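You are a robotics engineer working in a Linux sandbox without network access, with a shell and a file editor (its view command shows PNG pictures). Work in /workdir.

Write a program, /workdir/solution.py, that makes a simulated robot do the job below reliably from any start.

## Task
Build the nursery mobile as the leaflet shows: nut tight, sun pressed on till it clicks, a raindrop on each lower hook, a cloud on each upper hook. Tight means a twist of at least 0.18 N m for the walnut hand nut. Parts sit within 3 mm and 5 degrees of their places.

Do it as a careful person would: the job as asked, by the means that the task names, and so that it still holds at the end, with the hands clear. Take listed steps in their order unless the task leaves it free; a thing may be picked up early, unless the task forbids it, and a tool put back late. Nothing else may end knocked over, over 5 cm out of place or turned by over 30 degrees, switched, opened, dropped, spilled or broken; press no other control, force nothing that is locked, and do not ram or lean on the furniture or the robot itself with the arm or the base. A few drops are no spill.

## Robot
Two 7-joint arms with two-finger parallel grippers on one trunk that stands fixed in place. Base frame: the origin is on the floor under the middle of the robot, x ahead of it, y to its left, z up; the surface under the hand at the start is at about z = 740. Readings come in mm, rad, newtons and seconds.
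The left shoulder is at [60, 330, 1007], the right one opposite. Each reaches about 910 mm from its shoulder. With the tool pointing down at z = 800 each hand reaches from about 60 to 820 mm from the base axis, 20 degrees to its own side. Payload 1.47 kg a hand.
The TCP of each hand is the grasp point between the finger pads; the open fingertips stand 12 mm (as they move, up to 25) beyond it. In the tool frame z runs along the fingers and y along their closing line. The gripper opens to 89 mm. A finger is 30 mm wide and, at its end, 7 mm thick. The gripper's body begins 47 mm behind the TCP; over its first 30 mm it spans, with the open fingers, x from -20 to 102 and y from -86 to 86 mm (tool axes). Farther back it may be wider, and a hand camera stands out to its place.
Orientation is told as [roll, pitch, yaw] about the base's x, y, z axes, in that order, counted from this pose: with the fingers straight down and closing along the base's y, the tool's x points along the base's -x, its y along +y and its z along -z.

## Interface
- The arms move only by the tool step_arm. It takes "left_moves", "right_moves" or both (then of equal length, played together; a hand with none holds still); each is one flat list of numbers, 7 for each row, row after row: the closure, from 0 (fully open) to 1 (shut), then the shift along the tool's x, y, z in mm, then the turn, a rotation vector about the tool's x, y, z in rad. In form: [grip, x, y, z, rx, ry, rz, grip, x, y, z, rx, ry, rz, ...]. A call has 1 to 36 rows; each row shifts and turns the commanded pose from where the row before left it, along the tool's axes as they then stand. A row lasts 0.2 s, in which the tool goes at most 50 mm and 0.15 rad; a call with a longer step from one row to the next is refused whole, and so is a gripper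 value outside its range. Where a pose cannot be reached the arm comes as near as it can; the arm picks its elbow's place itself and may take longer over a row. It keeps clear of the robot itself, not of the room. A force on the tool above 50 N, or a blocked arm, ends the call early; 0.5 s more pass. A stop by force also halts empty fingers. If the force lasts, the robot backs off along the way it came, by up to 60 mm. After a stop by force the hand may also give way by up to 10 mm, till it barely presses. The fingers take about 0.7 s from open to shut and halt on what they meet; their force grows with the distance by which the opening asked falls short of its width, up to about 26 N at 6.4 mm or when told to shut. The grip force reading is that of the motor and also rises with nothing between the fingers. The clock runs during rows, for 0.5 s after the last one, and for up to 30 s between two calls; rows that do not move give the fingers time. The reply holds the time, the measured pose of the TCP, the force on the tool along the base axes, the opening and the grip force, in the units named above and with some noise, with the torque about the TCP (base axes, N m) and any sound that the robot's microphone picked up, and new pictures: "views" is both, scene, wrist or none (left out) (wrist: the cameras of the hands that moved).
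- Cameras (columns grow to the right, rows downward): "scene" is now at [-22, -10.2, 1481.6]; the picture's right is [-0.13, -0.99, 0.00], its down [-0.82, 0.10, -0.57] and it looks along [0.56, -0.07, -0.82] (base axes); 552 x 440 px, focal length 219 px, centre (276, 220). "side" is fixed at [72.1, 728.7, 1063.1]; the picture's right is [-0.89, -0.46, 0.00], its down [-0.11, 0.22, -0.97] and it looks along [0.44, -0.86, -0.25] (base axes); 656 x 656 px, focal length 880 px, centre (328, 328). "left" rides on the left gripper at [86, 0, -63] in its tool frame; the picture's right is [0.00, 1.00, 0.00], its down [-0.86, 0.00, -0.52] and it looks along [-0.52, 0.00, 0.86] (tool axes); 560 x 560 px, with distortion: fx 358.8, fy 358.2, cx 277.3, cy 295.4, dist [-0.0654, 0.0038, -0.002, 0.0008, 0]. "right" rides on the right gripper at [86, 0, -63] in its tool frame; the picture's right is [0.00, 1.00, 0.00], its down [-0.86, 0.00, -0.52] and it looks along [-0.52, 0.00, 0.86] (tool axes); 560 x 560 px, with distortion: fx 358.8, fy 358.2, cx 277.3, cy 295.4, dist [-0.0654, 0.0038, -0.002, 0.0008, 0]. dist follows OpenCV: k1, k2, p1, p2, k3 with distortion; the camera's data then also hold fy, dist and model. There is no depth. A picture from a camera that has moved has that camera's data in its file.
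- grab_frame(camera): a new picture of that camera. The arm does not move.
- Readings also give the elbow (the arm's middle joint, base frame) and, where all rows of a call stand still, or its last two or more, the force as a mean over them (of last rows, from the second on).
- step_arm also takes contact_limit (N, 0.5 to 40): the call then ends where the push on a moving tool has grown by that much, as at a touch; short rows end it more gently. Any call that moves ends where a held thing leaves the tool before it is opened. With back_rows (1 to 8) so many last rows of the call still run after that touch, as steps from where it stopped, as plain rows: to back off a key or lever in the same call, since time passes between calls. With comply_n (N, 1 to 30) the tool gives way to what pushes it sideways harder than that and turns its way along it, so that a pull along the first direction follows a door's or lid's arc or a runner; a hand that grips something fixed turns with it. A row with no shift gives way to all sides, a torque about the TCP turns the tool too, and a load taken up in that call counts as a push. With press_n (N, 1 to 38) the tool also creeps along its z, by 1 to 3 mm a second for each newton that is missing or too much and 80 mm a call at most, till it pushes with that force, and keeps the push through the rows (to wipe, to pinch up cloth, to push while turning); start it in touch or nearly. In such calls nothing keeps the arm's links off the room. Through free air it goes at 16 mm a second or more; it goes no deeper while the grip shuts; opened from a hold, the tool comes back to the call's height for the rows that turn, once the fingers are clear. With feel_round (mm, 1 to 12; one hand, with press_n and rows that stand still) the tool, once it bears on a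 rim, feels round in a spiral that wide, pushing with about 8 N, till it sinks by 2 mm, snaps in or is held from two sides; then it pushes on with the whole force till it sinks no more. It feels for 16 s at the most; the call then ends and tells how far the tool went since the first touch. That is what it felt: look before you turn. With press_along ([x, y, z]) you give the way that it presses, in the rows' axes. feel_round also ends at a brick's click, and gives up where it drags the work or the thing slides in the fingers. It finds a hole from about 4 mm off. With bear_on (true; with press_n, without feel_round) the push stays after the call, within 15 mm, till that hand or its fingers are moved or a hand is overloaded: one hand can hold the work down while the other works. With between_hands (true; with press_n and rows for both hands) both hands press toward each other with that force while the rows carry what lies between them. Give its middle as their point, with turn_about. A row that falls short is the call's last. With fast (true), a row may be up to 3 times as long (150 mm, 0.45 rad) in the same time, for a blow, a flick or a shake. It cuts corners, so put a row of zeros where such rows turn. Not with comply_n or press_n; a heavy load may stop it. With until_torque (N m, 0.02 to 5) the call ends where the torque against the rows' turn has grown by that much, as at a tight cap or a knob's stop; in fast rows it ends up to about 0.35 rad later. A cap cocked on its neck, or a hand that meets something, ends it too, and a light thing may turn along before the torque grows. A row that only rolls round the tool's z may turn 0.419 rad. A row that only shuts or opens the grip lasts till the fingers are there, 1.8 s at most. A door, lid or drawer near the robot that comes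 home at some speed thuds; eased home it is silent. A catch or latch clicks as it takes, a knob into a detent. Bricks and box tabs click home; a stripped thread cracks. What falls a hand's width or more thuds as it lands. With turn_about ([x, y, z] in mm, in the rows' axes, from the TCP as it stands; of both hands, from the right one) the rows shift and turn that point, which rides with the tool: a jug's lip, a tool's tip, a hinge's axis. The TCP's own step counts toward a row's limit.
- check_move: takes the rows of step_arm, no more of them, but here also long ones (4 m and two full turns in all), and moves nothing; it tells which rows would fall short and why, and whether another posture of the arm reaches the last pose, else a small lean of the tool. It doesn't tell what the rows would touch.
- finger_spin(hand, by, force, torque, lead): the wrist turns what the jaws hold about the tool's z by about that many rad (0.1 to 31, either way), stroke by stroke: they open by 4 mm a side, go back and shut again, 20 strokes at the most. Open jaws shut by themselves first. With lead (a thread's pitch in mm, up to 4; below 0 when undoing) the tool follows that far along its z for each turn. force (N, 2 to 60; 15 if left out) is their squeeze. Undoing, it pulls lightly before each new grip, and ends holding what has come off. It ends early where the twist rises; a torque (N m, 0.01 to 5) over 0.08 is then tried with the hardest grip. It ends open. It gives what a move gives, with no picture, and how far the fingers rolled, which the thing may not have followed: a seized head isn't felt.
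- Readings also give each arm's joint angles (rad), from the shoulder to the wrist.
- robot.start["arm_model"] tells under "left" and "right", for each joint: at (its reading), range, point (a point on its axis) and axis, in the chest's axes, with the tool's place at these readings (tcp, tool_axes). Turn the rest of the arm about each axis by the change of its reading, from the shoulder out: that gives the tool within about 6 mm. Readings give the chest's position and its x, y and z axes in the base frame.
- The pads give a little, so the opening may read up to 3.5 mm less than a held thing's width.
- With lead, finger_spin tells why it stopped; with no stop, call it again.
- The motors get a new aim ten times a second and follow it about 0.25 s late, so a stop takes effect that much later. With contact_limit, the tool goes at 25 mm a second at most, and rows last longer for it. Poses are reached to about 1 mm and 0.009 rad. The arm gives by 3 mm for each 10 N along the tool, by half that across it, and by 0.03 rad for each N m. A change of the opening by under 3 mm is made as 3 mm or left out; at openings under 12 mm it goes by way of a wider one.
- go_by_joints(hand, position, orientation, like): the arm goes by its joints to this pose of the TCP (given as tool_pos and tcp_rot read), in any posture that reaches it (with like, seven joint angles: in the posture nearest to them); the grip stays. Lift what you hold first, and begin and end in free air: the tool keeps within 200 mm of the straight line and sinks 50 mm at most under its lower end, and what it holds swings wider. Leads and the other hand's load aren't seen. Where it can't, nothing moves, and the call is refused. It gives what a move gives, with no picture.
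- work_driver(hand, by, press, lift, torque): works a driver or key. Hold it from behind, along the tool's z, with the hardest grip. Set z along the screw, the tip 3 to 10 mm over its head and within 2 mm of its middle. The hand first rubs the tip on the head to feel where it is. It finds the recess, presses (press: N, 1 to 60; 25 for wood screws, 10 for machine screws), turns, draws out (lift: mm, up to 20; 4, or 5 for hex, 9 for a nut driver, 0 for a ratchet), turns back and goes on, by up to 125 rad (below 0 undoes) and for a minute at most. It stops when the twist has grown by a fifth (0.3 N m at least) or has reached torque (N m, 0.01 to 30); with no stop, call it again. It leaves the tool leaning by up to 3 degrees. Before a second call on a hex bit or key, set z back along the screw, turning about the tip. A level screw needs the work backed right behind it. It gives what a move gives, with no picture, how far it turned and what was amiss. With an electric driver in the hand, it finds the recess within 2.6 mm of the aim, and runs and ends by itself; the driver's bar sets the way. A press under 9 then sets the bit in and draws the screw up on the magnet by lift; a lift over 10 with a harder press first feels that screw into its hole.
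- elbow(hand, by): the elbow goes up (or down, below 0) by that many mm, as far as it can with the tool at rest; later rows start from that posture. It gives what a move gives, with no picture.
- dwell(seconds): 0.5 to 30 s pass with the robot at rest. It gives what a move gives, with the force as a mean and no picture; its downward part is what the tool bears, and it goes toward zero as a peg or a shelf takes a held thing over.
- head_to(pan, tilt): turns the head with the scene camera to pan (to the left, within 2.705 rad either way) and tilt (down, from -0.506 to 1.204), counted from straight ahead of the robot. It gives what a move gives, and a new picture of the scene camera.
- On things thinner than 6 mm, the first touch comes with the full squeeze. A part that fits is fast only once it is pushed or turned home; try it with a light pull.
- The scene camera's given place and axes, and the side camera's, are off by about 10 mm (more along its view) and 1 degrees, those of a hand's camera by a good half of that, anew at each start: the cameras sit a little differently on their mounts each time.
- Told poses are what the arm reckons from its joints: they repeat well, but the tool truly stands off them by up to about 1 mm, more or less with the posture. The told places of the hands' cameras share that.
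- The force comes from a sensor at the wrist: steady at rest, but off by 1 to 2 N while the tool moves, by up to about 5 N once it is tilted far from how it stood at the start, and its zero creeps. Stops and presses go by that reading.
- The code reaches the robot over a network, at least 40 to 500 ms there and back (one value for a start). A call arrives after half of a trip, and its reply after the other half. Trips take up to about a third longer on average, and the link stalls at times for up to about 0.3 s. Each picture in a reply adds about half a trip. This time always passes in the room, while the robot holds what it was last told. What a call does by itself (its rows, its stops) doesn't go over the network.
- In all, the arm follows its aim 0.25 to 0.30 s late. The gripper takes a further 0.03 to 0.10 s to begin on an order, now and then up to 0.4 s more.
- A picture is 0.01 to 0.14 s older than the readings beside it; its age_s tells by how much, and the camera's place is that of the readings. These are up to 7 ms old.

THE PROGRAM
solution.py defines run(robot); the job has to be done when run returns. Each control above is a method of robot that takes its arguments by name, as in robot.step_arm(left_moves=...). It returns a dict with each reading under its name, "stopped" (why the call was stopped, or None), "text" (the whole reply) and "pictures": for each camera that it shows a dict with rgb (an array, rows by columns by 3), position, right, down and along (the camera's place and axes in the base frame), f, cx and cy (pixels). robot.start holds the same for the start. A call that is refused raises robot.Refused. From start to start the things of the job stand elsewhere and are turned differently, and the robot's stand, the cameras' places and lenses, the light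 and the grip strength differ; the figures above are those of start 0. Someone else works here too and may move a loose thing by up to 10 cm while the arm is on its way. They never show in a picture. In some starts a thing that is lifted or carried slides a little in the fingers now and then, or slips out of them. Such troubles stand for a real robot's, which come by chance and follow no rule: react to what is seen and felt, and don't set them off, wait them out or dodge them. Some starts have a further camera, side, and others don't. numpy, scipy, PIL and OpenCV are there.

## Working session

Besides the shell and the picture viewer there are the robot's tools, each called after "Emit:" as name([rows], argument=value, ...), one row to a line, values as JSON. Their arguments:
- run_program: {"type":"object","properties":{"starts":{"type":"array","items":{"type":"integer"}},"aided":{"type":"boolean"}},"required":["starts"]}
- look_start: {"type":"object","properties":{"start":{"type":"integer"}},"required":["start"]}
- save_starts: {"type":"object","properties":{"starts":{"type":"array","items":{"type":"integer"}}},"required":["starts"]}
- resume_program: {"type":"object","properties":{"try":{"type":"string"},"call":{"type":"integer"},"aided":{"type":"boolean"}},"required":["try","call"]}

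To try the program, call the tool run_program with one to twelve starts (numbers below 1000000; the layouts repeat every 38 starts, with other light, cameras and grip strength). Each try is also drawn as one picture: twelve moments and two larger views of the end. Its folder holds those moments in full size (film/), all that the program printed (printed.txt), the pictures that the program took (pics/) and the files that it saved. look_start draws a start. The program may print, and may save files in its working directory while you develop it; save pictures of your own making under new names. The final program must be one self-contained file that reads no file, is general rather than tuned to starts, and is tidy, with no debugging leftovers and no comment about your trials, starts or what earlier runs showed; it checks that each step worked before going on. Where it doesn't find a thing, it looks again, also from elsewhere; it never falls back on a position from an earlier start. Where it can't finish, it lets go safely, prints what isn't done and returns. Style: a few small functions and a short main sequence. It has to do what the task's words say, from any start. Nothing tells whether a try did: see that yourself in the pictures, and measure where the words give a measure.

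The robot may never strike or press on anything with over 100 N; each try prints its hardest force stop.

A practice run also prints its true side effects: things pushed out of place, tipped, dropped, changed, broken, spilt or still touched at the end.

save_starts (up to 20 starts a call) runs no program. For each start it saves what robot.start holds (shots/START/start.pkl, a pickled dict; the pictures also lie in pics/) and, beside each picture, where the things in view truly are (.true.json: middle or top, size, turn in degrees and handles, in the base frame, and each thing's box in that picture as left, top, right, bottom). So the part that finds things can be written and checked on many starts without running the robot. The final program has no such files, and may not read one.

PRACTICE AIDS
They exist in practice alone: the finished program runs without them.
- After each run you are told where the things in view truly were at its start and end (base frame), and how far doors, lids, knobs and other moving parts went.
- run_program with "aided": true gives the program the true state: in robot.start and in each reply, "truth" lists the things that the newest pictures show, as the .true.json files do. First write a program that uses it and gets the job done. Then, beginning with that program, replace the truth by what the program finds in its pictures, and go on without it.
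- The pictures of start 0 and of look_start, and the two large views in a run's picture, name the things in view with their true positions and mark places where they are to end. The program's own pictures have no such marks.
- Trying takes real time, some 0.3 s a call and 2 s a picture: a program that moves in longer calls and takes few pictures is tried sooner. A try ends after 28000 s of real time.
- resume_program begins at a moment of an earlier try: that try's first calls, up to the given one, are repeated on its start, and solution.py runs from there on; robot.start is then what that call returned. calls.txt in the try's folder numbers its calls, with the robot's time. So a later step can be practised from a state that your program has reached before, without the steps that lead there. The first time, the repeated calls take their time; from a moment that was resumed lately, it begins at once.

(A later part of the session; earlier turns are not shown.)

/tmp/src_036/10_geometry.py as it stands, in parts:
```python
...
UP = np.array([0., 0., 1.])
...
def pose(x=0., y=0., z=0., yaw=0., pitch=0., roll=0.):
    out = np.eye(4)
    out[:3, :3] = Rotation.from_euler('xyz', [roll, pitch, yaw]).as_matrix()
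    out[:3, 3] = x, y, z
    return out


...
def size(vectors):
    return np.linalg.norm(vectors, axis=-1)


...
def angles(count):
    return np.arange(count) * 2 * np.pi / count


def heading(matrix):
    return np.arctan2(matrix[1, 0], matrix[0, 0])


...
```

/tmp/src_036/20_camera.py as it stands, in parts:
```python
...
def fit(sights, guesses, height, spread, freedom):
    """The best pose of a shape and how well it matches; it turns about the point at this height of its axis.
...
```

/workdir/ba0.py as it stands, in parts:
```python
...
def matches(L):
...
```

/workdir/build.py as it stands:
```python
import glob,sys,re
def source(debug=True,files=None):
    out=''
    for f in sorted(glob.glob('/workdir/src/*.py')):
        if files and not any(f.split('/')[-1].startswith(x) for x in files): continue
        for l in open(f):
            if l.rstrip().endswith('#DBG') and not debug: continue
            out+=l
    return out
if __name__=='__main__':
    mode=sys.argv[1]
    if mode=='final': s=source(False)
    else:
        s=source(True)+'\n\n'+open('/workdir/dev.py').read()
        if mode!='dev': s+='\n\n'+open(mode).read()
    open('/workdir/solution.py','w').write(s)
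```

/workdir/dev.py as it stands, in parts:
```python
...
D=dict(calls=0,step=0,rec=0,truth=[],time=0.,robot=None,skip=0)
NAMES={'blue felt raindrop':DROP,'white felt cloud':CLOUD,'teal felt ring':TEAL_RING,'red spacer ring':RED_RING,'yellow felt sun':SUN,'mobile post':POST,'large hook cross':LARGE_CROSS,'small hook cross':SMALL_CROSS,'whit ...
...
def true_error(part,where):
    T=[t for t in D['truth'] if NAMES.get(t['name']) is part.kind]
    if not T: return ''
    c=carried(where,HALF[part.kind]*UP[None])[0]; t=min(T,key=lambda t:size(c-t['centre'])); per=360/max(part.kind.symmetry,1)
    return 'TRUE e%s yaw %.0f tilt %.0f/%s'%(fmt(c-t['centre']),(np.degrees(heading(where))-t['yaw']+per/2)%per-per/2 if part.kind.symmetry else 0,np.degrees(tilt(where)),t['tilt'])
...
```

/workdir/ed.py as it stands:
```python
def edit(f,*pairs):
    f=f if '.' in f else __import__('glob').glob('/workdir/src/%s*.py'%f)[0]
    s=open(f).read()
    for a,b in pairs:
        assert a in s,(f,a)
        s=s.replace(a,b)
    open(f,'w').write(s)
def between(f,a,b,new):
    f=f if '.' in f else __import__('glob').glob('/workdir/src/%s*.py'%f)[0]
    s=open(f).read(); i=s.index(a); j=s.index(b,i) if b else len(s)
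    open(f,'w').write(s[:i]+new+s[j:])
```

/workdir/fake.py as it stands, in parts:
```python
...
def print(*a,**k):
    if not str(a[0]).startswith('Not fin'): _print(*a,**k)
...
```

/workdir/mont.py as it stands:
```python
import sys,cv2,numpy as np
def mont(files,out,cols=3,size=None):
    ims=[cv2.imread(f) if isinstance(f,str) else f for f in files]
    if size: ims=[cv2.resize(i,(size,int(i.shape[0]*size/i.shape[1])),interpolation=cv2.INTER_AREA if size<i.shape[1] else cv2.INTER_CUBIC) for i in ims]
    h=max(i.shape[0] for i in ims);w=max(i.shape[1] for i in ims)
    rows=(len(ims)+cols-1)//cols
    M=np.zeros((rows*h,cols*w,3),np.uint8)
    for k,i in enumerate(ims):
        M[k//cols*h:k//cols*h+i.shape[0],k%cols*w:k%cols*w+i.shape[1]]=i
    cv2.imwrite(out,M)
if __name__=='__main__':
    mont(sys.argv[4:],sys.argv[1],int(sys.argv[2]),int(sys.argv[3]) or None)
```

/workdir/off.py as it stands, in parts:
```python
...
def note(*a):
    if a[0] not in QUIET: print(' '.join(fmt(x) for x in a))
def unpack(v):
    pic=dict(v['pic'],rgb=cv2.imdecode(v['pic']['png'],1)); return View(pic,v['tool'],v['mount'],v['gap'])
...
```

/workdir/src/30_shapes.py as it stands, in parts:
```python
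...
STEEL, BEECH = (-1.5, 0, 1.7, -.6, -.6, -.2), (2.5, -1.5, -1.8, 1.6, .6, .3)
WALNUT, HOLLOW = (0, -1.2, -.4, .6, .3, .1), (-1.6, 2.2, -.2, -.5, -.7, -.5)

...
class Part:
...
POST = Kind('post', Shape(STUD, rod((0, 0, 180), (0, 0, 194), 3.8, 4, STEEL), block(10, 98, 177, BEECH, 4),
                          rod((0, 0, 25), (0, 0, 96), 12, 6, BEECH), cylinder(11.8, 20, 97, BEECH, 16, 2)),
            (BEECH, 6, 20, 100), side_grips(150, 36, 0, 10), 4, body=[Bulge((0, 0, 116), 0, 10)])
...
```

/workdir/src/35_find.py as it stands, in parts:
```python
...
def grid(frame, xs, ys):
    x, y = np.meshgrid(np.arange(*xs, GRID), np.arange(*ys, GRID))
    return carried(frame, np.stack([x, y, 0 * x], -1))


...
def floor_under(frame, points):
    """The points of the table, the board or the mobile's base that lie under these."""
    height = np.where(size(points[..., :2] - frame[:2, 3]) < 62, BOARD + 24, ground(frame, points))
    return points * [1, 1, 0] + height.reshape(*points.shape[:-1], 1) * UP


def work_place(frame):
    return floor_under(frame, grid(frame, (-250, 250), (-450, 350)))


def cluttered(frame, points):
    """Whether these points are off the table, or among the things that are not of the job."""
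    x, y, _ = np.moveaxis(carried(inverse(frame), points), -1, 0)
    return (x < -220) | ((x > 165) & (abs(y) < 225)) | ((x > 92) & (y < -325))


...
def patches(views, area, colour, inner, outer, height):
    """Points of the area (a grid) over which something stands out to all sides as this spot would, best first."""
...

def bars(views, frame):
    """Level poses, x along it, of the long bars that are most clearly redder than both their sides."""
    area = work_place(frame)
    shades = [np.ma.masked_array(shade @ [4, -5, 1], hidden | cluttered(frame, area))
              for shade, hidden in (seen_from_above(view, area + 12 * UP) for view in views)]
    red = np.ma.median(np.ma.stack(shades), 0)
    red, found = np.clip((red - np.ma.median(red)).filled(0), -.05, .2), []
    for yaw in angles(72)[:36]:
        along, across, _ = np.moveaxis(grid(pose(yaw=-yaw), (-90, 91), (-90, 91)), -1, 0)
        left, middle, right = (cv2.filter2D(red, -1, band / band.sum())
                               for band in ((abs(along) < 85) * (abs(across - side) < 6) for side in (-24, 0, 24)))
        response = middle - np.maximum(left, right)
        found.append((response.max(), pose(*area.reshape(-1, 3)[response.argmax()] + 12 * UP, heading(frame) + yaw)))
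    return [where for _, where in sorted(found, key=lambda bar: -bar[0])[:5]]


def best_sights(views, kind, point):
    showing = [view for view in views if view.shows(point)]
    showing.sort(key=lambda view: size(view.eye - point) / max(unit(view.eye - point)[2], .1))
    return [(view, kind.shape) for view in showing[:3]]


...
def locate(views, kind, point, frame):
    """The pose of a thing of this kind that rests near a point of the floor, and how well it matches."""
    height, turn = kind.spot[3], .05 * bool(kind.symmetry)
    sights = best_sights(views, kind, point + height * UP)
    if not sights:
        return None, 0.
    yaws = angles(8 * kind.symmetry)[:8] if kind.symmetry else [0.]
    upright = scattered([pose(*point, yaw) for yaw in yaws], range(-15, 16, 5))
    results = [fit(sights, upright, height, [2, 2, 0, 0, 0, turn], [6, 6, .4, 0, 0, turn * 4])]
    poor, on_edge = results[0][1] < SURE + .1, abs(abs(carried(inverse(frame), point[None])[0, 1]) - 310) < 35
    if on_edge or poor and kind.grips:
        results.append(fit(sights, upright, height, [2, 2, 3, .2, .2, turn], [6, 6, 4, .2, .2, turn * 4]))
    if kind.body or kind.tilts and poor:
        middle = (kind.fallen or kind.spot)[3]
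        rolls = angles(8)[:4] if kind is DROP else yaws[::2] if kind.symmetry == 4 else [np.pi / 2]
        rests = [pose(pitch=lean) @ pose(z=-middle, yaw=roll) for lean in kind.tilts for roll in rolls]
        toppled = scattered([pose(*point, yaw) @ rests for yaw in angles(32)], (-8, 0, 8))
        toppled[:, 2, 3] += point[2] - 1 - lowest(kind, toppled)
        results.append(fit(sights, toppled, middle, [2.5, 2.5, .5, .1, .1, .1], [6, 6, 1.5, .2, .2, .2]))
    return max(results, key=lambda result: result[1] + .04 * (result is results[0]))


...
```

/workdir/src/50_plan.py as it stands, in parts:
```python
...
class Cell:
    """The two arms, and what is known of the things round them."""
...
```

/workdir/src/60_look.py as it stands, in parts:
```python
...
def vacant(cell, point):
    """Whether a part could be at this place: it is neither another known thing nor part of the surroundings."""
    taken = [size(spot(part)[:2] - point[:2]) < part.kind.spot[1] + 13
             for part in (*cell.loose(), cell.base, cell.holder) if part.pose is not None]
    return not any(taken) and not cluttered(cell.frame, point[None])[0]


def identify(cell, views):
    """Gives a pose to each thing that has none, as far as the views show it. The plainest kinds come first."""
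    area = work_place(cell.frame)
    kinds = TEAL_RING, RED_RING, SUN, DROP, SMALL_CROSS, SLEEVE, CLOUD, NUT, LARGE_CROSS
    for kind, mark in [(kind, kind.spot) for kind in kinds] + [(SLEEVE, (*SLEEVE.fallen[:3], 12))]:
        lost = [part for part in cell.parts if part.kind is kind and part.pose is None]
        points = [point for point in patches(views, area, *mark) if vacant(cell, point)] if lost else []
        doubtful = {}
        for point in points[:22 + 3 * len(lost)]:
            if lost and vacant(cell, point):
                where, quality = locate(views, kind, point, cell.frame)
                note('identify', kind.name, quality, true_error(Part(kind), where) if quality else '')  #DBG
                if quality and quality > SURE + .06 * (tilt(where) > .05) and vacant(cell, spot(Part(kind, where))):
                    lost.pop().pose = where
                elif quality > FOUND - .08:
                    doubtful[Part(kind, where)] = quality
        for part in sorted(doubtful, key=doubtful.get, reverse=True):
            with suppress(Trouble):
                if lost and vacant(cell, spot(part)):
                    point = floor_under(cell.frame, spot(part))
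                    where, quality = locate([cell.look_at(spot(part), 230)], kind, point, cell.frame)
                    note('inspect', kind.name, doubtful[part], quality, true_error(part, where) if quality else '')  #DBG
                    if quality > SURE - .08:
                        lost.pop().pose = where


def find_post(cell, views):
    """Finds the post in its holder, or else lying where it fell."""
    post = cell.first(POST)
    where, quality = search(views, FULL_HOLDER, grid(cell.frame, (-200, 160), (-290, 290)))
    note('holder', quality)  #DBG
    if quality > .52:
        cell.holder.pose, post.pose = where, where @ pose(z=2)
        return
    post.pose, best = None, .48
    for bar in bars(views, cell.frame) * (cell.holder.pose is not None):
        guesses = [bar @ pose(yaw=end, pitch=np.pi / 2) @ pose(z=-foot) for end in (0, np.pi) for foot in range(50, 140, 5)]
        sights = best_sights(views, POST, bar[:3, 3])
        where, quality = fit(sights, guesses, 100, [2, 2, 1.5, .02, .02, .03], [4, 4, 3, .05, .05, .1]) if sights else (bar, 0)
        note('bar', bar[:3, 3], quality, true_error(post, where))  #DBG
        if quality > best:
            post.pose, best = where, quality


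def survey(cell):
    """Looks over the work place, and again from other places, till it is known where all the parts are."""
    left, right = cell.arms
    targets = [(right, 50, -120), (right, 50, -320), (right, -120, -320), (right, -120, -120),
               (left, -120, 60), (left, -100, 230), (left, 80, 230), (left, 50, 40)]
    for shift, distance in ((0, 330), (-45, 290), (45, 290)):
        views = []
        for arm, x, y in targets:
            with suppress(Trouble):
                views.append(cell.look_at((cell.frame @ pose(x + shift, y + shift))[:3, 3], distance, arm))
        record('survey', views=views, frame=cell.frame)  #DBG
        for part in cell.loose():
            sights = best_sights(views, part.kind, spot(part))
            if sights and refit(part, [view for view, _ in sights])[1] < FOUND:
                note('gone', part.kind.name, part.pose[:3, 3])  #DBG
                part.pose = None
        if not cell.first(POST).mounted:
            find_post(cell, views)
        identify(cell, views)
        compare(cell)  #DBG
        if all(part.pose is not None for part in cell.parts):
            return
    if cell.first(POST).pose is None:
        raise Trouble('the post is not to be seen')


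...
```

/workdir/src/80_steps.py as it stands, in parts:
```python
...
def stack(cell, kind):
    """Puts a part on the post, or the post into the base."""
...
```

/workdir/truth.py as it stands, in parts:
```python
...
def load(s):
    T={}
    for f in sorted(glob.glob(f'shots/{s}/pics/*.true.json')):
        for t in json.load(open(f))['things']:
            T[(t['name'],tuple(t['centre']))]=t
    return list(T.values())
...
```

Emit:
run_program(starts=[0,2,3,5], aided=true)

```text
start 0: the program ran to its end; ended at 712 s after 352 calls; force stops 0; side effects: none; picture: runs/037_start0/film.png
truly, at the start (base frame, mm): mobile post middle [578.0, 99.0, 852.0], turned -91.0 degrees; teal felt ring middle [566.0, 240.0, 752.0], turned -91.0 degrees; large hook cross middle [385.0, 184.0, 756.0], turned -91.0 degrees; white spacer sleeve middle [340.0, 24.0, 769.0], turned 79.0 degrees; small hook cross middle [530.0, -210.0, 756.0], turned -91.0 degrees; red spacer ring middle [282.0, 45.0, 752.0], turned -136.0 degrees; blue felt raindrop middle [348.0, -89.0, 779.0], turned 128.0 degrees; white felt cloud middle [356.0, -166.0, 774.0], turned -91.0 degrees; blue felt raindrop middle [468.0, -357.0, 750.0], turned 177.0 degrees; white felt cloud middle [380.0, -257.0, 774.0], turned -91.0 degrees; blue felt raindrop middle [445.0, -245.0, 779.0], turned -19.0 degrees; white felt cloud middle [329.0, -21.0, 774.0], turned -9.0 degrees; blue felt raindrop middle [341.0, -345.0, 772.0], turned 81.0 degrees; white felt cloud middle [478.0, -104.0, 774.0], turned 171.0 degrees; walnut hand nut middle [405.0, -108.0, 754.0], turned 173.0 degrees; yellow felt sun middle [587.0, -121.0, 762.0], turned -91.0 degrees
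truly, at the end (base frame, mm): mobile post middle [540.0, 66.0, 850.0], turned -75.0 degrees; teal felt ring middle [566.0, 240.0, 752.0], turned -91.0 degrees; large hook cross middle [385.0, 184.0, 756.0], turned -91.0 degrees; white spacer sleeve middle [340.0, 24.0, 769.0], turned 79.0 degrees; small hook cross middle [530.0, -210.0, 756.0], turned -91.0 degrees; red spacer ring middle [282.0, 45.0, 752.0], turned -136.0 degrees; blue felt raindrop middle [278.0, -95.0, 779.0], turned 0.0 degrees; white felt cloud middle [356.0, -166.0, 774.0], turned -91.0 degrees; blue felt raindrop middle [468.0, -357.0, 750.0], turned 177.0 degrees; white felt cloud middle [380.0, -257.0, 774.0], turned -91.0 degrees; blue felt raindrop middle [445.0, -245.0, 779.0], turned -19.0 degrees; white felt cloud middle [329.0, -21.0, 774.0], turned -9.0 degrees; blue felt raindrop middle [341.0, -345.0, 772.0], turned 81.0 degrees; white felt cloud middle [275.0, -215.0, 774.0], turned 0.0 degrees; walnut hand nut middle [405.0, -108.0, 754.0], turned 173.0 degrees; yellow felt sun middle [587.0, -121.0, 762.0], turned -91.0 degrees
stack: the post is not in the hand
stack: the post is not to be seen
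stack: the post is not to be seen
stack: the post is not to be seen
stack: the post is not to be seen
Not finished, because the post is not to be seen. Not in place: post, teal ring, large cross, sleeve, small cross, red ring, nut, sun, raindrop, cloud, raindrop, cloud, raindrop, cloud, raindrop, cloud.

start 2: the program ran to its end; ended at 888 s after 366 calls; force stops 0; side effects: none; picture: runs/037_start2/film.png
truly, at the start (base frame, mm): mobile post middle [578.0, 99.0, 852.0], turned -91.0 degrees; teal felt ring middle [566.0, 240.0, 752.0], turned -91.0 degrees; large hook cross middle [385.0, 184.0, 756.0], turned -91.0 degrees; white spacer sleeve middle [512.0, 171.0, 769.0], turned -3.0 degrees; small hook cross middle [530.0, -210.0, 756.0], turned -91.0 degrees; red spacer ring middle [342.0, -12.0, 752.0], turned 25.0 degrees; blue felt raindrop middle [356.0, -102.0, 779.0], turned -124.0 degrees; white felt cloud middle [427.0, -217.0, 774.0], turned -18.0 degrees; blue felt raindrop middle [324.0, -334.0, 772.0], turned 127.0 degrees; white felt cloud middle [299.0, -120.0, 774.0], turned -79.0 degrees; blue felt raindrop middle [424.0, -111.0, 779.0], turned 155.0 degrees; white felt cloud middle [468.0, -292.0, 774.0], turned 173.0 degrees; blue felt raindrop middle [338.0, -221.0, 779.0], turned 170.0 degrees; white felt cloud middle [385.0, -319.0, 771.0], turned -61.0 degrees; walnut hand nut middle [351.0, 48.0, 754.0], turned -169.0 degrees; yellow felt sun middle [587.0, -121.0, 762.0], turned -91.0 degrees
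truly, at the end (base frame, mm): mobile post middle [538.0, 63.0, 850.0], turned -66.0 degrees; teal felt ring middle [566.0, 240.0, 752.0], turned -91.0 degrees; large hook cross middle [385.0, 184.0, 756.0], turned -91.0 degrees; white spacer sleeve middle [512.0, 171.0, 769.0], turned -3.0 degrees; small hook cross middle [530.0, -210.0, 756.0], turned -91.0 degrees; red spacer ring middle [279.0, -6.0, 752.0], turned 23.0 degrees; blue felt raindrop middle [368.0, -156.0, 779.0], turned -180.0 degrees; white felt cloud middle [427.0, -217.0, 774.0], turned -18.0 degrees; blue felt raindrop middle [324.0, -334.0, 772.0], turned 127.0 degrees; white felt cloud middle [299.0, -120.0, 774.0], turned -79.0 degrees; blue felt raindrop middle [276.0, -246.0, 779.0], turned 0.0 degrees; white felt cloud middle [468.0, -292.0, 774.0], turned 173.0 degrees; blue felt raindrop middle [338.0, -221.0, 779.0], turned 170.0 degrees; white felt cloud middle [385.0, -319.0, 771.0], turned -61.0 degrees; walnut hand nut middle [351.0, 48.0, 754.0], turned -169.0 degrees; yellow felt sun middle [587.0, -121.0, 762.0], turned -91.0 degrees
stack: the post is not in the hand
stack: the post is not to be seen
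stack: the post is not to be seen
stack: the post is not to be seen
stack: the post is not to be seen
Not finished, because the post is not to be seen. Not in place: post, teal ring, large cross, sleeve, small cross, red ring, nut, sun, raindrop, cloud, raindrop, cloud, raindrop, cloud, raindrop, cloud.

start 3: the program ran to its end; ended at 559 s after 243 calls; force stops 0; side effects: none; picture: runs/037_start3/film.png
truly, at the start (base frame, mm): mobile post middle [578.0, 199.0, 852.0], turned -91.0 degrees; teal felt ring middle [566.0, 340.0, 752.0], turned -91.0 degrees; large hook cross middle [385.0, 284.0, 756.0], turned -91.0 degrees; white spacer sleeve middle [526.0, 267.0, 769.0], turned -57.0 degrees; small hook cross middle [530.0, -110.0, 756.0], turned -91.0 degrees; red spacer ring middle [420.0, -99.0, 752.0], turned -21.0 degrees; blue felt raindrop middle [493.0, -13.0, 779.0], turned -108.0 degrees; white felt cloud middle [352.0, 96.0, 774.0], turned -52.0 degrees; blue felt raindrop middle [416.0, -244.0, 772.0], turned 123.0 degrees; white felt cloud middle [354.0, -154.0, 774.0], turned -91.0 degrees; blue felt raindrop middle [473.0, -226.0, 772.0], turned 72.0 degrees; white felt cloud middle [397.0, -24.0, 774.0], turned 12.0 degrees; blue felt raindrop middle [288.0, -244.0, 772.0], turned -129.0 degrees; white felt cloud middle [353.0, -88.0, 774.0], turned 138.0 degrees; walnut hand nut middle [289.0, -80.0, 754.0], turned 169.0 degrees; yellow felt sun middle [564.0, 63.0, 762.0], turned 97.0 degrees
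truly, at the end (base frame, mm): mobile post middle [483.0, 261.0, 759.0], turned 170.0 degrees; teal felt ring middle [566.0, 340.0, 752.0], turned -91.0 degrees; large hook cross middle [384.0, 284.0, 756.0], turned -90.0 degrees; white spacer sleeve middle [455.0, 268.0, 757.0], turned -91.0 degrees; small hook cross middle [530.0, -110.0, 756.0], turned -91.0 degrees; red spacer ring middle [420.0, -99.0, 752.0], turned -21.0 degrees; blue felt raindrop middle [282.0, 127.0, 779.0], turned 0.0 degrees; white felt cloud middle [274.0, -173.0, 774.0], turned -1.0 degrees; blue felt raindrop middle [416.0, -244.0, 772.0], turned 123.0 degrees; white felt cloud middle [354.0, -154.0, 774.0], turned -91.0 degrees; blue felt raindrop middle [473.0, -226.0, 772.0], turned 72.0 degrees; white felt cloud middle [397.0, -24.0, 774.0], turned 12.0 degrees; blue felt raindrop middle [288.0, -244.0, 772.0], turned -129.0 degrees; white felt cloud middle [353.0, -88.0, 774.0], turned 138.0 degrees; walnut hand nut middle [289.0, -80.0, 754.0], turned 169.0 degrees; yellow felt sun middle [278.0, 36.0, 762.0], turned -109.0 degrees
stack: the post is not in the hand
stack: there is no room to take the post
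stack: there is no room to take the post
stack: there is no room to take the post
stack: there is no room to take the post
Not finished, because there is no room to take the post. Not in place: post, teal ring, large cross, sleeve, small cross, red ring, nut, sun, raindrop, cloud, raindrop, cloud, raindrop, cloud, raindrop, cloud.

start 5: the program ran to its end; ended at 674 s after 346 calls; force stops 0; side effects: none; picture: runs/037_start5/film.png
truly, at the start (base frame, mm): mobile post middle [528.0, 149.0, 852.0], turned -91.0 degrees; teal felt ring middle [516.0, 290.0, 752.0], turned -91.0 degrees; large hook cross middle [335.0, 234.0, 756.0], turned -91.0 degrees; white spacer sleeve middle [597.0, 278.0, 769.0], turned -29.0 degrees; small hook cross middle [480.0, -160.0, 756.0], turned -91.0 degrees; red spacer ring middle [229.0, 54.0, 752.0], turned 92.0 degrees; blue felt raindrop middle [298.0, 69.0, 779.0], turned -112.0 degrees; white felt cloud middle [378.0, -146.0, 774.0], turned 27.0 degrees; blue felt raindrop middle [300.0, 8.0, 779.0], turned -46.0 degrees; white felt cloud middle [248.0, -84.0, 774.0], turned -15.0 degrees; blue felt raindrop middle [290.0, -273.0, 772.0], turned 109.0 degrees; white felt cloud middle [257.0, -205.0, 774.0], turned 111.0 degrees; blue felt raindrop middle [415.0, -253.0, 779.0], turned 8.0 degrees; white felt cloud middle [337.0, -216.0, 774.0], turned 153.0 degrees; walnut hand nut middle [310.0, -47.0, 754.0], turned -134.0 degrees; yellow felt sun middle [537.0, -71.0, 762.0], turned -91.0 degrees
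truly, at the end (base frame, mm): mobile post middle [426.0, 53.0, 783.0], turned -53.0 degrees; teal felt ring middle [516.0, 290.0, 752.0], turned -91.0 degrees; large hook cross middle [335.0, 234.0, 756.0], turned -91.0 degrees; white spacer sleeve middle [597.0, 278.0, 769.0], turned -29.0 degrees; small hook cross middle [480.0, -160.0, 756.0], turned -91.0 degrees; red spacer ring middle [229.0, 54.0, 752.0], turned 92.0 degrees; blue felt raindrop middle [233.0, 137.0, 779.0], turned 0.0 degrees; white felt cloud middle [378.0, -146.0, 774.0], turned 27.0 degrees; blue felt raindrop middle [229.0, -14.0, 779.0], turned 180.0 degrees; white felt cloud middle [248.0, -84.0, 774.0], turned -15.0 degrees; blue felt raindrop middle [290.0, -273.0, 772.0], turned 109.0 degrees; white felt cloud middle [257.0, -205.0, 774.0], turned 111.0 degrees; blue felt raindrop middle [415.0, -253.0, 779.0], turned 8.0 degrees; white felt cloud middle [337.0, -216.0, 774.0], turned 153.0 degrees; walnut hand nut middle [310.0, -47.0, 754.0], turned -134.0 degrees; yellow felt sun middle [537.0, -71.0, 762.0], turned -91.0 degrees
stack: the post is not in the hand
stack: the post is not to be seen
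stack: the post is not to be seen
stack: the post is not to be seen
stack: the post is not to be seen
Not finished, because the post is not to be seen. Not in place: post, teal ring, large cross, sleeve, small cross, red ring, nut, sun, raindrop, cloud, raindrop, cloud, raindrop, cloud, raindrop, cloud.
```

```bash
cd /workdir; export OMP_NUM_THREADS=1; cat /tmp/f0 /tmp/f1 | cut -c1-200; cat > t28.py <<'E'
from off import *
ims=[]
for d in sorted(glob.glob('runs/037*')):
    f=sorted(glob.glob(d+'/rec*survey.pkl'))[1]
    r=pickle.load(open(f,'rb')); t=[t for t in r['truth'] if t['name']=='mobile post'][0]; print(f,t['centre'],t['yaw'],t['tilt'])
    views=[unpack(v) for v in r['views']]
    ims+=[v.picture['rgb'][...,::-1] for v,_ in best_sights(views,POST,np.array(t['centre'],float))[:2]]
mont(ims,'v/a.png',4,420)
E
python t28.py; grep -v "identify\|POSTURE\|^[0-9]* [0-9]*s    " runs/037_start3/notes.txt | sed -n '/CHAOS/,$p' | head -24 | cut -c1-200;  grep "bar " runs/037_start5/notes.txt | head -8
```

```text
0 calls 338 picks 19 low [9.1, 9.58, 14.53, 14.75] 21s []
1 calls 327 picks 18 low [9.52, 12.08, 14.44, 14.63] 22s []
2 calls 348 picks 20 low [9.58, 14.16, 14.35, 14.45] 24s []
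3 calls 334 picks 19 low [7.5, 14.49, 14.51, 14.56] 23s []
4 calls 313 picks 17 low [9.1, 9.58, 10.93, 14.44] 19s []
5 calls 320 picks 18 low [9.19, 9.52, 11.26, 14.57] 19s []
6 calls 350 picks 20 low [9.35, 9.52, 11.25, 14.0] 23s []
7 calls 328 picks 18 low [9.19, 10.94, 13.11, 13.82] 24s []
8 calls 339 picks 19 low [9.09, 10.99, 14.71, 14.87] 20s []
9 calls 314 picks 17 low [6.01, 7.86, 9.19, 9.52] 68s []
10 calls 321 picks 18 low [6.46, 8.66, 9.44, 10.69] 21s []
11 calls 329 picks 18 low [9.44, 10.08, 13.21, 14.12] 24s []
12 calls 351 picks 20 low [9.25, 12.14, 14.25, 14.59] 23s []
13 calls 352 picks 20 low [9.44, 12.04, 13.87, 14.52] 23s []
14 calls 351 picks 20 low [9.42, 9.44, 14.34, 14.63] 29s []
15 calls 350 picks 20 low [9.68, 14.4, 14.45, 14.65] 25s []
16 calls 343 picks 19 low [9.44, 10.69, 12.68, 14.4] 41s []
17 calls 323 picks 18 low [9.26, 13.41, 14.49, 14.63] 36s []
18 calls 367 picks 21 low [9.35, 11.95, 13.34, 13.8] 39s []
19 calls 361 picks 20 low [9.51, 11.49, 14.08, 14.17] 24s []
20 calls 339 picks 19 low [5.63, 6.55, 10.08, 14.53] 24s []
21 calls 326 picks 18 low [9.31, 9.52, 14.23, 14.29] 22s []
22 calls 323 picks 17 low [6.46, 9.29, 9.44, 10.59] 24s []
23 calls 322 picks 18 low [13.51, 14.28, 14.51, 14.54] 23s []
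24 calls 350 picks 20 low [11.08, 11.83, 12.97, 14.42] 22s []
25 calls 355 picks 20 low [2.82, 14.45, 14.61, 14.63] 25s []
26 calls 357 picks 20 low [11.51, 13.22, 14.52, 14.53] 26s []
27 calls 325 picks 18 low [10.03, 10.28, 14.15, 14.15] 57s []
28 calls 332 picks 18 low [9.16, 13.18, 14.17, 14.3] 32s []
29 calls 340 picks 19 low [8.47, 14.33, 14.6, 14.64] 24s []
30 calls 357 picks 20 low [7.85, 8.66, 14.09, 14.17] 25s []
31 calls 330 picks 19 low [6.14, 9.65, 10.96, 13.37] 21s []
32 calls 337 picks 19 low [9.42, 14.63, 14.65, 14.72] 24s []
33 calls 334 picks 19 low [9.35, 9.52, 14.44, 14.44] 25s []
34 calls 349 picks 20 low [9.41, 9.58, 11.03, 13.61] 29s []
35 calls 314 picks 17 low [7.2, 13.04, 14.26, 14.42] 43s []
36 calls 344 picks 19 low [13.7, 13.98, 14.11, 14.36] 35s []
37 calls 381 picks 22 low [9.58, 14.64, 14.65, 14.78] 36s []
runs/037_start0/rec_146_survey.pkl [540.0, 66.0, 850.0] -75.0 0
runs/037_start2/rec_162_survey.pkl [538.0, 63.0, 850.0] -66.0 0
runs/037_start3/rec_144_survey.pkl [483.0, 261.0, 759.0] 170.0 90
runs/037_start5/rec_142_survey.pkl [426.0, 53.0, 783.0] -53.0 89
117 230s CHAOS dropped post 0.58 [ 510.1 138.8 1007.7]
121 236s hold post 0.00 0.15 slid 0.14 [-0.1 0.1 -0.2 -0. -0.  0. ] TRUE e[ -23.3 -168.2 180.4] yaw 9 tilt 0/90
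121 236s TROUBLE the post is not in the hand
127 244s on mobile post 0.34 [-5.2 -5.9 -1.3 -3.4 3.8 -0.9] TRUE e[ -21.5 -168.3  93.8] yaw 8 tilt 5/90
144 270s gone sleeve [524.7 268.1 746.5]
144 270s holder 0.31
144 270s bar [485.6 247.9 759. ] 0.63 TRUE e[-0.7 1.2 -1. ] yaw 29 tilt 91/90
144 270s bar [489.8 257.8 759. ] 0.61 TRUE e[-0.7 1. -1.2] yaw 21 tilt 91/90
144 270s bar [492.1 269.8 759. ] 0.33 TRUE e[ -7.4 -19.6  2.7] yaw -6 tilt 90/90
144 270s bar [296.7 -33.6 759. ] 0.40 TRUE e[-191.1 -319.1  -0.8] yaw 6 tilt 95/90
144 270s bar [501. 305.6 759. ] 0.32 TRUE e[-3.4 -8.6 1. ] yaw 15 tilt 88/90
146 297s inspect sleeve 0.42 0.38 TRUE e[-231.3 -138.5  -8.4] yaw 0 tilt 96/90
164 324s holder 0.35
164 324s bar [485.7 251.9 759. ] 0.59 TRUE e[-0.5 -1.3 -0.9] yaw -40 tilt 90/90
164 324s bar [490. 265.8 759. ] 0.62 TRUE e[-0.4 0.5 -0.5] yaw -2 tilt 90/90
164 324s bar [492.3 277.8 759. ] 0.38 TRUE e[-2. -9.3 3.1] yaw 7 tilt 90/90
164 324s bar [485.7 253.9 759. ] 0.42 TRUE e[ -1.6 -12.4 -2.4] yaw 14 tilt 90/90
164 324s bar [494.4 281.7 759. ] 0.37 TRUE e[-2.4 -9.2 3.1] yaw -44 tilt 90/90
166 343s inspect sleeve 0.36 0.28 TRUE e[ 8.2 -95.4 12. ] yaw 0 tilt 0/90
168 345s inspect sleeve 0.36 0.67 TRUE e[0. 0.4 0.1] yaw 0 tilt 96/90
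168 345s aside cloud [352.3 96.7 746.4] 15.18 [ 273.3 -173.1 747. ]
168 345s pick cloud right [352.3 96.7 746.4] worth 13.99 grip 0
174 358s   seen cloud 0.78 [352.  96.1 746.4] [-0.3 -0.6 0.1 -0.  0.  0.4] TRUE e[-0.  0.1 -0.1] yaw -0 tilt 0/0
177 364s   shut 2.50 [-0.2 0.1 -0.2] [ 0.4 0. -0.4 -0. -0.  0. ]
142 250s bar [545.5 28.8 759. ] 0.20 TRUE e[108.9 -67.4 -20.2] yaw -13 tilt 91/89
142 250s bar [ 503.8 -134.3 759. ] 0.37 TRUE e[ 74.3 -195.2 -20.4] yaw -15 tilt 92/89
142 250s bar [274.9  6.9 759. ] 0.30 TRUE e[-163.7 -26.4 -20.3] yaw -34 tilt 91/89
142 250s bar [543.5 28.9 759. ] 0.21 TRUE e[116.7 -66.5 -22.5] yaw -41 tilt 92/89
142 250s bar [ 507.7 -136.4 759. ] 0.38 TRUE e[ 75.7 -193.5 -17.9] yaw -42 tilt 92/89
160 285s bar [ 482.9 -171.8 759. ] 0.17 TRUE e[ 54.5 -224.  -25. ] yaw 16 tilt 89/89
160 285s bar [ 480.7 -183.8 759. ] 0.26 TRUE e[ 62.8 -219.1 -21.3] yaw -43 tilt 90/89
160 285s bar [ 483. -169.8 759. ] 0.21 TRUE e[ 58.1 -189.4 -23.6] yaw 31 tilt 95/89
```

View /workdir/v/a.png

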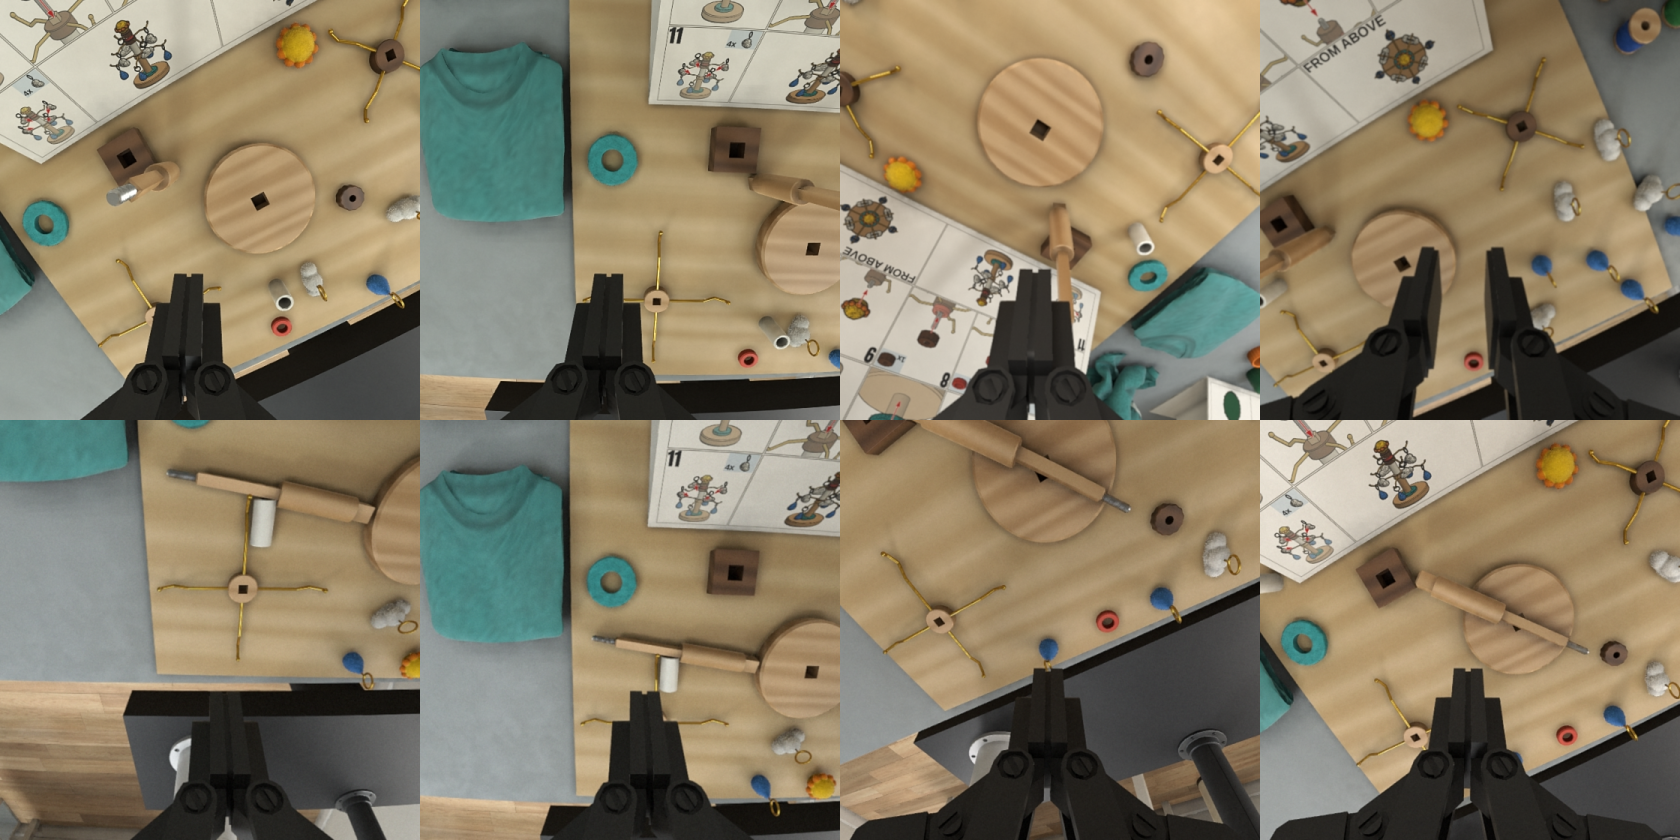

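```bash
cd /workdir; export OMP_NUM_THREADS=1; cat > t29.py <<'E'
from off import *
for f in sorted(glob.glob('runs/037_start[02]/rec*survey.pkl'))[1:4]+sorted(glob.glob('runs/037_start2/rec*survey.pkl'))[1:4]+['runs/037_start0/rec_068_survey.pkl']:
    r=pickle.load(open(f,'rb')); views=[unpack(v) for v in r['views']]; F=r['frame']; D['truth']=r['truth']
    t=[t for t in r['truth'] if t['name']=='mobile post'][0]; c=np.array(t['centre']); area=work_place(F); print(f,c)
    for sp in (((4,-5,1)*2,4,22,60),((8,-10,2)*2,4,22,60),((8,-10,2)*2,4,24,90),((8,-10,2)*2,6,20,30),(BEECH,6,20,100),(BEECH,6,20,60)):
        P=[p for p in patches(views,area,*sp) if not cluttered(F,p[None])[0]]; P=np.array(P); d=size(P[:,:2]-c[:2]); print('  ',sp[1:],len(P),[(int(i),int(d[i])) for i in np.nonzero(d<20)[0]],end='')
    w,q=locate(views,replace(POST,body=(),grips=[]),np.r_[c[:2]+5,747],F); print('  q %.2f'%q,true_error(Part(POST),w))
E
time python t29.py
```

```text
runs/037_start0/rec_146_survey.pkl [540.  66. 850.]
   (4, 22, 60) 10 []   (4, 22, 60) 34 [(33, 5)]   (4, 24, 90) 36 [(21, 7)]   (6, 20, 30) 18 [(8, 1)]   (6, 20, 100) 162 [(24, 10), (26, 14)]   (6, 20, 60) 139 [(12, 16)]  q 0.66 TRUE e[ 0.3 -0.2 0.4] yaw 3 tilt 0/0
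runs/037_start0/rec_164_survey.pkl [540.  66. 850.]
   (4, 22, 60) 10 []   (4, 22, 60) 29 [(18, 13)]   (4, 24, 90) 31 []   (6, 20, 30) 21 [(11, 1)]   (6, 20, 100) 139 [(31, 6), (37, 18)]   (6, 20, 60) 142 [(11, 4)]  q 0.64 TRUE e[ 0.3 -0.1 0.5] yaw 0 tilt 0/0
runs/037_start0/rec_182_survey.pkl [540.  66. 850.]
   (4, 22, 60) 15 [(3, 6)]   (4, 22, 60) 40 [(3, 6)]   (4, 24, 90) 40 [(7, 10)]   (6, 20, 30) 25 [(5, 3)]   (6, 20, 100) 161 []   (6, 20, 60) 148 [(9, 7)]  q 0.59 TRUE e[ 0.6 -0.4 0.7] yaw 2 tilt 0/0
runs/037_start2/rec_162_survey.pkl [538.  63. 850.]
   (4, 22, 60) 9 []   (4, 22, 60) 25 []   (4, 24, 90) 40 [(19, 17), (33, 19)]   (6, 20, 30) 18 [(6, 6)]   (6, 20, 100) 167 [(16, 17)]   (6, 20, 60) 143 [(11, 9)]  q 0.60 TRUE e[0.2 0.3 0.4] yaw 3 tilt 0/0
runs/037_start2/rec_181_survey.pkl [538.  63. 850.]
   (4, 22, 60) 8 []   (4, 22, 60) 31 [(25, 13)]   (4, 24, 90) 38 []   (6, 20, 30) 18 [(6, 1)]   (6, 20, 100) 154 [(36, 11), (39, 14)]   (6, 20, 60) 124 [(19, 5)]  q 0.54 TRUE e[-0.9 -0.1 0.6] yaw -1 tilt 0/0
runs/037_start2/rec_199_survey.pkl [538.  63. 850.]
   (4, 22, 60) 13 [(9, 3)]   (4, 22, 60) 40 [(9, 3)]   (4, 24, 90) 39 [(13, 5)]   (6, 20, 30) 20 [(8, 2)]   (6, 20, 100) 156 [(45, 13)]   (6, 20, 60) 151 []  q 0.60 TRUE e[-0.5 0.3 0.3] yaw 0 tilt 0/0
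runs/037_start0/rec_068_survey.pkl [578.  99. 852.]
   (4, 22, 60) 12 []   (4, 22, 60) 32 []   (4, 24, 90) 35 []   (6, 20, 30) 21 []   (6, 20, 100) 158 [(37, 2)]   (6, 20, 60) 141 [(7, 10)]  q 0.70 TRUE e[-0.5 -0. -1.2] yaw 1 tilt 0/0
real	0m32.465s
user	0m30.638s
sys	0m2.195s
```

```bash
cd /workdir; export OMP_NUM_THREADS=1; python - <<'E'
from ed import *
edit('30',("WALNUT, HOLLOW = (0, -1.2, -.4, .6, .3, .1), (-1.6, 2.2, -.2, -.5, -.7, -.5)","WALNUT, HOLLOW, PINK = (0, -1.2, -.4, .6, .3, .1), (-1.6, 2.2, -.2, -.5, -.7, -.5), (8, -10, 2) * 2"))
edit('35',("    if on_edge or poor and kind.grips:","    if kind.tilts and (poor or on_edge):"),("    if kind.body or kind.tilts and poor:","    if kind.tilts and (poor or kind.body):"),
("""def work_place(frame):
    return floor_under(frame, grid(frame, (-250, 250), (-450, 350)))
""","""def work_place(frame):
    return grid(frame, (-250, 250), (-450, 350))
"""))
between('35',"def bars(","def best_sights",'''def bars(views, frame, height):
    """Level poses, x along it, of the long bars at this height that are most clearly pinker than both their sides."""
    area = work_place(frame) + height * UP
    shades = [np.ma.masked_array(shade @ PINK[:3], hidden | cluttered(frame, area))
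              for shade, hidden in (seen_from_above(view, area) for view in views)]
    pink = np.ma.median(np.ma.stack(shades), 0)
    pink, found = np.clip((pink - np.ma.median(pink)).filled(0), -.1, .4), []
    for yaw in angles(72)[:36]:
        along, across, _ = np.moveaxis(grid(pose(yaw=-yaw), (-90, 91), (-90, 91)), -1, 0)
        left, middle, right = (cv2.filter2D(pink, -1, band / band.sum())
                               for band in ((abs(along) < 85) * (abs(across - side) < 6) for side in (-24, 0, 24)))
        response = middle - np.maximum(left, right)
        found.append((response.max(), pose(*area.reshape(-1, 3)[response.argmax()], heading(frame) + yaw)))
    return [where for _, where in sorted(found, key=lambda bar: -bar[0])[:4]]


def along_bar(views, bar):
    """The pose of the post if it lies along this bar, either way round, and how well it matches."""
    guesses = [bar @ pose(yaw=end, pitch=np.pi / 2 + slope) @ pose(z=-foot)
               for end in (0, np.pi) for slope in (-.15, 0, .15) for foot in range(50, 140, 5)]
    sights = best_sights(views, POST, bar[:3, 3])
    return fit(sights, guesses, 100, [2.5, 2.5, 3, .03, .03, .04], [4, 4, 4, .08, .08, .1]) if sights else (None, 0.)


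''')
between('60',"    post.pose, best = None, .48","def survey",'''    post.pose = None
    if cell.holder.pose is not None:
        points = patches(views, floor_under(cell.frame, work_place(cell.frame)), PINK, 6, 20, 30)
        found = [locate(views, POST, point, cell.frame) for point in points[:30] if vacant(cell, point)]
        found += [along_bar(views, bar) for height in (12, 24, 36) for bar in bars(views, cell.frame, height)]
        note('post', [quality for _, quality in found], true_error(post, max(found, key=lambda result: result[1])[0]))  #DBG
        where, quality = max(found, key=lambda result: result[1])
        post.pose = where if quality > .51 else None


''')
edit('60',("or else lying where it fell","or else standing or lying where it fell"),("    area = work_place(cell.frame)\n","    area = floor_under(cell.frame, work_place(cell.frame))\n"))
E
cat > t29.py <<'E'
from off import *
for f in sys.argv[1:]:
    r=pickle.load(open(f,'rb')); views=[unpack(v) for v in r['views']]; F=r['frame']; D['truth']=r['truth']
    cell=Cell(Rb); cell.frame=cell.base.pose=r['frame']; cell.holder.pose=F@pose(118,107)
    for t in r['truth']:
        if t['name']!='mobile post': next(p for p in cell.parts if p.kind is NAMES[t['name']] and p.pose is None).pose=pose(*t['centre'][:2],747)
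    t=time.time(); find_post(cell,views); print(f,'%.0fs'%(time.time()-t))
E
(python t29.py runs/033_start22/rec_242_survey.pkl runs/033_start32/rec_398_survey.pkl runs/037_start0/rec_1[46]*survey.pkl runs/037_start2/rec_1[68]*survey.pkl > /tmp/a0 & python t29.py runs/037_start3/rec_1[46]*survey.pkl runs/037_start5/rec_1[4-9]*survey.pkl  > /tmp/a1; wait); cat /tmp/a0 /tmp/a1
```

```text
Traceback (most recent call last):
  File "/workdir/t29.py", line 6, in <module>
    if t['name']!='mobile post': next(p for p in cell.parts if p.kind is NAMES[t['name']] and p.pose is None).pose=pose(*t['centre'][:2],747)
                                 ~~~~^^^^^^^^^^^^^^^^^^^^^^^^^^^^^^^^^^^^^^^^^^^^^^^^^^^^^^^^^^^^^^^^^^^^^^^^
StopIteration
Traceback (most recent call last):
  File "/workdir/t29.py", line 6, in <module>
    if t['name']!='mobile post': next(p for p in cell.parts if p.kind is NAMES[t['name']] and p.pose is None).pose=pose(*t['centre'][:2],747)
                                 ~~~~^^^^^^^^^^^^^^^^^^^^^^^^^^^^^^^^^^^^^^^^^^^^^^^^^^^^^^^^^^^^^^^^^^^^^^^^
StopIteration
```

```bash
cd /workdir; export OMP_NUM_THREADS=1; sed -i "s/next(p for p in cell.parts if p.kind is NAMES\[t\['name'\]\] and p.pose is None)/next((p for p in cell.parts if p.kind is NAMES[t['name']] and p.pose is None),Part(POST))/" t29.py
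(python t29.py runs/033_start22/rec_242_survey.pkl runs/033_start32/rec_398_survey.pkl runs/037_start0/rec_1[46]*survey.pkl runs/037_start2/rec_1[68]*survey.pkl > /tmp/a0 & python t29.py runs/037_start3/rec_1[46]*survey.pkl runs/037_start5/rec_1[4-9]*survey.pkl  > /tmp/a1; wait); cat /tmp/a0 /tmp/a1 | grep -v holder
```

```text
post [0.28 0.25 0.38 0.26 0.24 0.21 0.25 0.42 0.31 0.26 0.20 0.31 0.55 0.50 0.36 0.39 0.31 0.35 0.35 0.52 0.31 0.38 0.32 0.37] TRUE e[ 1. -1.5 3.2] yaw -30 tilt 92/90
runs/033_start22/rec_242_survey.pkl 14s
post [0.35 0.30 0.33 0.33 0.27 0.21 0.32 0.23 0.25 0.22 0.31 0.38 0.21 0.64 0.61 0.55 0.40 0.39 0.56 0.36 0.50 0.38 0.34 0.34 0.34] TRUE e[-0.1 0.6 -0.7] yaw -27 tilt 90/90
runs/033_start32/rec_398_survey.pkl 13s
post [0.24 0.66 0.20 0.25 0.24 0.26 0.28 0.12 0.18 0.23 0.48 0.42 0.52 0.32 0.52 0.47 0.42 0.42 0.44 0.43 0.42 0.45] TRUE e[ 0.3 -0.2 0.4] yaw 3 tilt 0/0
runs/037_start0/rec_146_survey.pkl 10s
post [0.25 0.40 0.64 0.00 0.00 0.24 0.24 0.00 0.29 0.39 0.31 0.35 0.39 0.34 0.33 0.33 0.32 0.33 0.32 0.39 0.39] TRUE e[ 0.3 -0.1 0.5] yaw -0 tilt 0/0
runs/037_start0/rec_164_survey.pkl 10s
post [0.29 0.60 0.00 0.29 0.15 0.16 0.19 0.28 0.21 0.24 0.28 0.25 0.42 0.32 0.22 0.38 0.39 0.33 0.34 0.34 0.25] TRUE e[0.2 0.3 0.4] yaw 3 tilt 0/0
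runs/037_start2/rec_162_survey.pkl 11s
post [0.28 0.29 0.54 0.35 0.00 0.20 0.00 0.21 0.22 0.22 0.30 0.20 0.23 0.20 0.34 0.35 0.17 0.26 0.26 0.24] TRUE e[-0.9 -0.1 0.6] yaw -1 tilt 0/0
runs/037_start2/rec_181_survey.pkl 9s
post [0.33 0.25 0.19 0.24 0.21 0.32 0.16 0.33 0.62 0.61 0.57 0.40 0.58 0.41 0.42 0.59 0.35 0.40 0.57 0.48] TRUE e[-0.7 1.2 -1.3] yaw 7 tilt 92/90
runs/037_start3/rec_144_survey.pkl 14s
post [0.40 0.21 0.20 0.23 0.00 0.00 0.49 0.00 0.27 0.22 0.59 0.57 0.56 0.62 0.57 0.35 0.58 0.57 0.29 0.34 0.52 0.32] TRUE e[-0.3 0.4 -0.7] yaw -3 tilt 90/90
runs/037_start3/rec_164_survey.pkl 11s
post [0.35 0.25 0.14 0.43 0.30 0.26 0.22 0.27 0.25 0.39 0.37 0.21 0.28 0.38 0.32 0.23 0.24 0.32 0.35 0.30] TRUE e[ 112.6 -111.  67.5] yaw 4 tilt 0/89
runs/037_start5/rec_142_survey.pkl 10s
post [0.00 0.34 0.30 0.27 0.24 0.25 0.33 0.23 0.26 0.19 0.19 0.23 0.24 0.20 0.32 0.20 0.17 0.31 0.32 0.20 0.19 0.31 0.28] TRUE e[-245. -397.8  60.6] yaw -22 tilt 0/89
runs/037_start5/rec_160_survey.pkl 10s
post [0.25 0.45 0.27 0.37 0.39 0.29 0.24 0.23 0.34 0.43 0.25 0.28 0.19 0.18 0.18 0.20 0.19 0.28 0.22 0.32 0.27 0.41 0.31 0.25 0.26 0.38 0.24 0.26 0.25 0.34] TRUE e[131.4 -96.5 67.6] yaw 38 tilt 0/89
runs/037_start5/rec_178_survey.pkl 13s
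post [0.16 0.45 0.44 0.00 0.44 0.32 0.26 0.21 0.34 0.33 0.31 0.32 0.38 0.45 0.46 0.44 0.73 0.42] TRUE e[ 266.8 -325.5  12.4] yaw -45 tilt 79/89
runs/037_start5/rec_196_survey.pkl 11s
```

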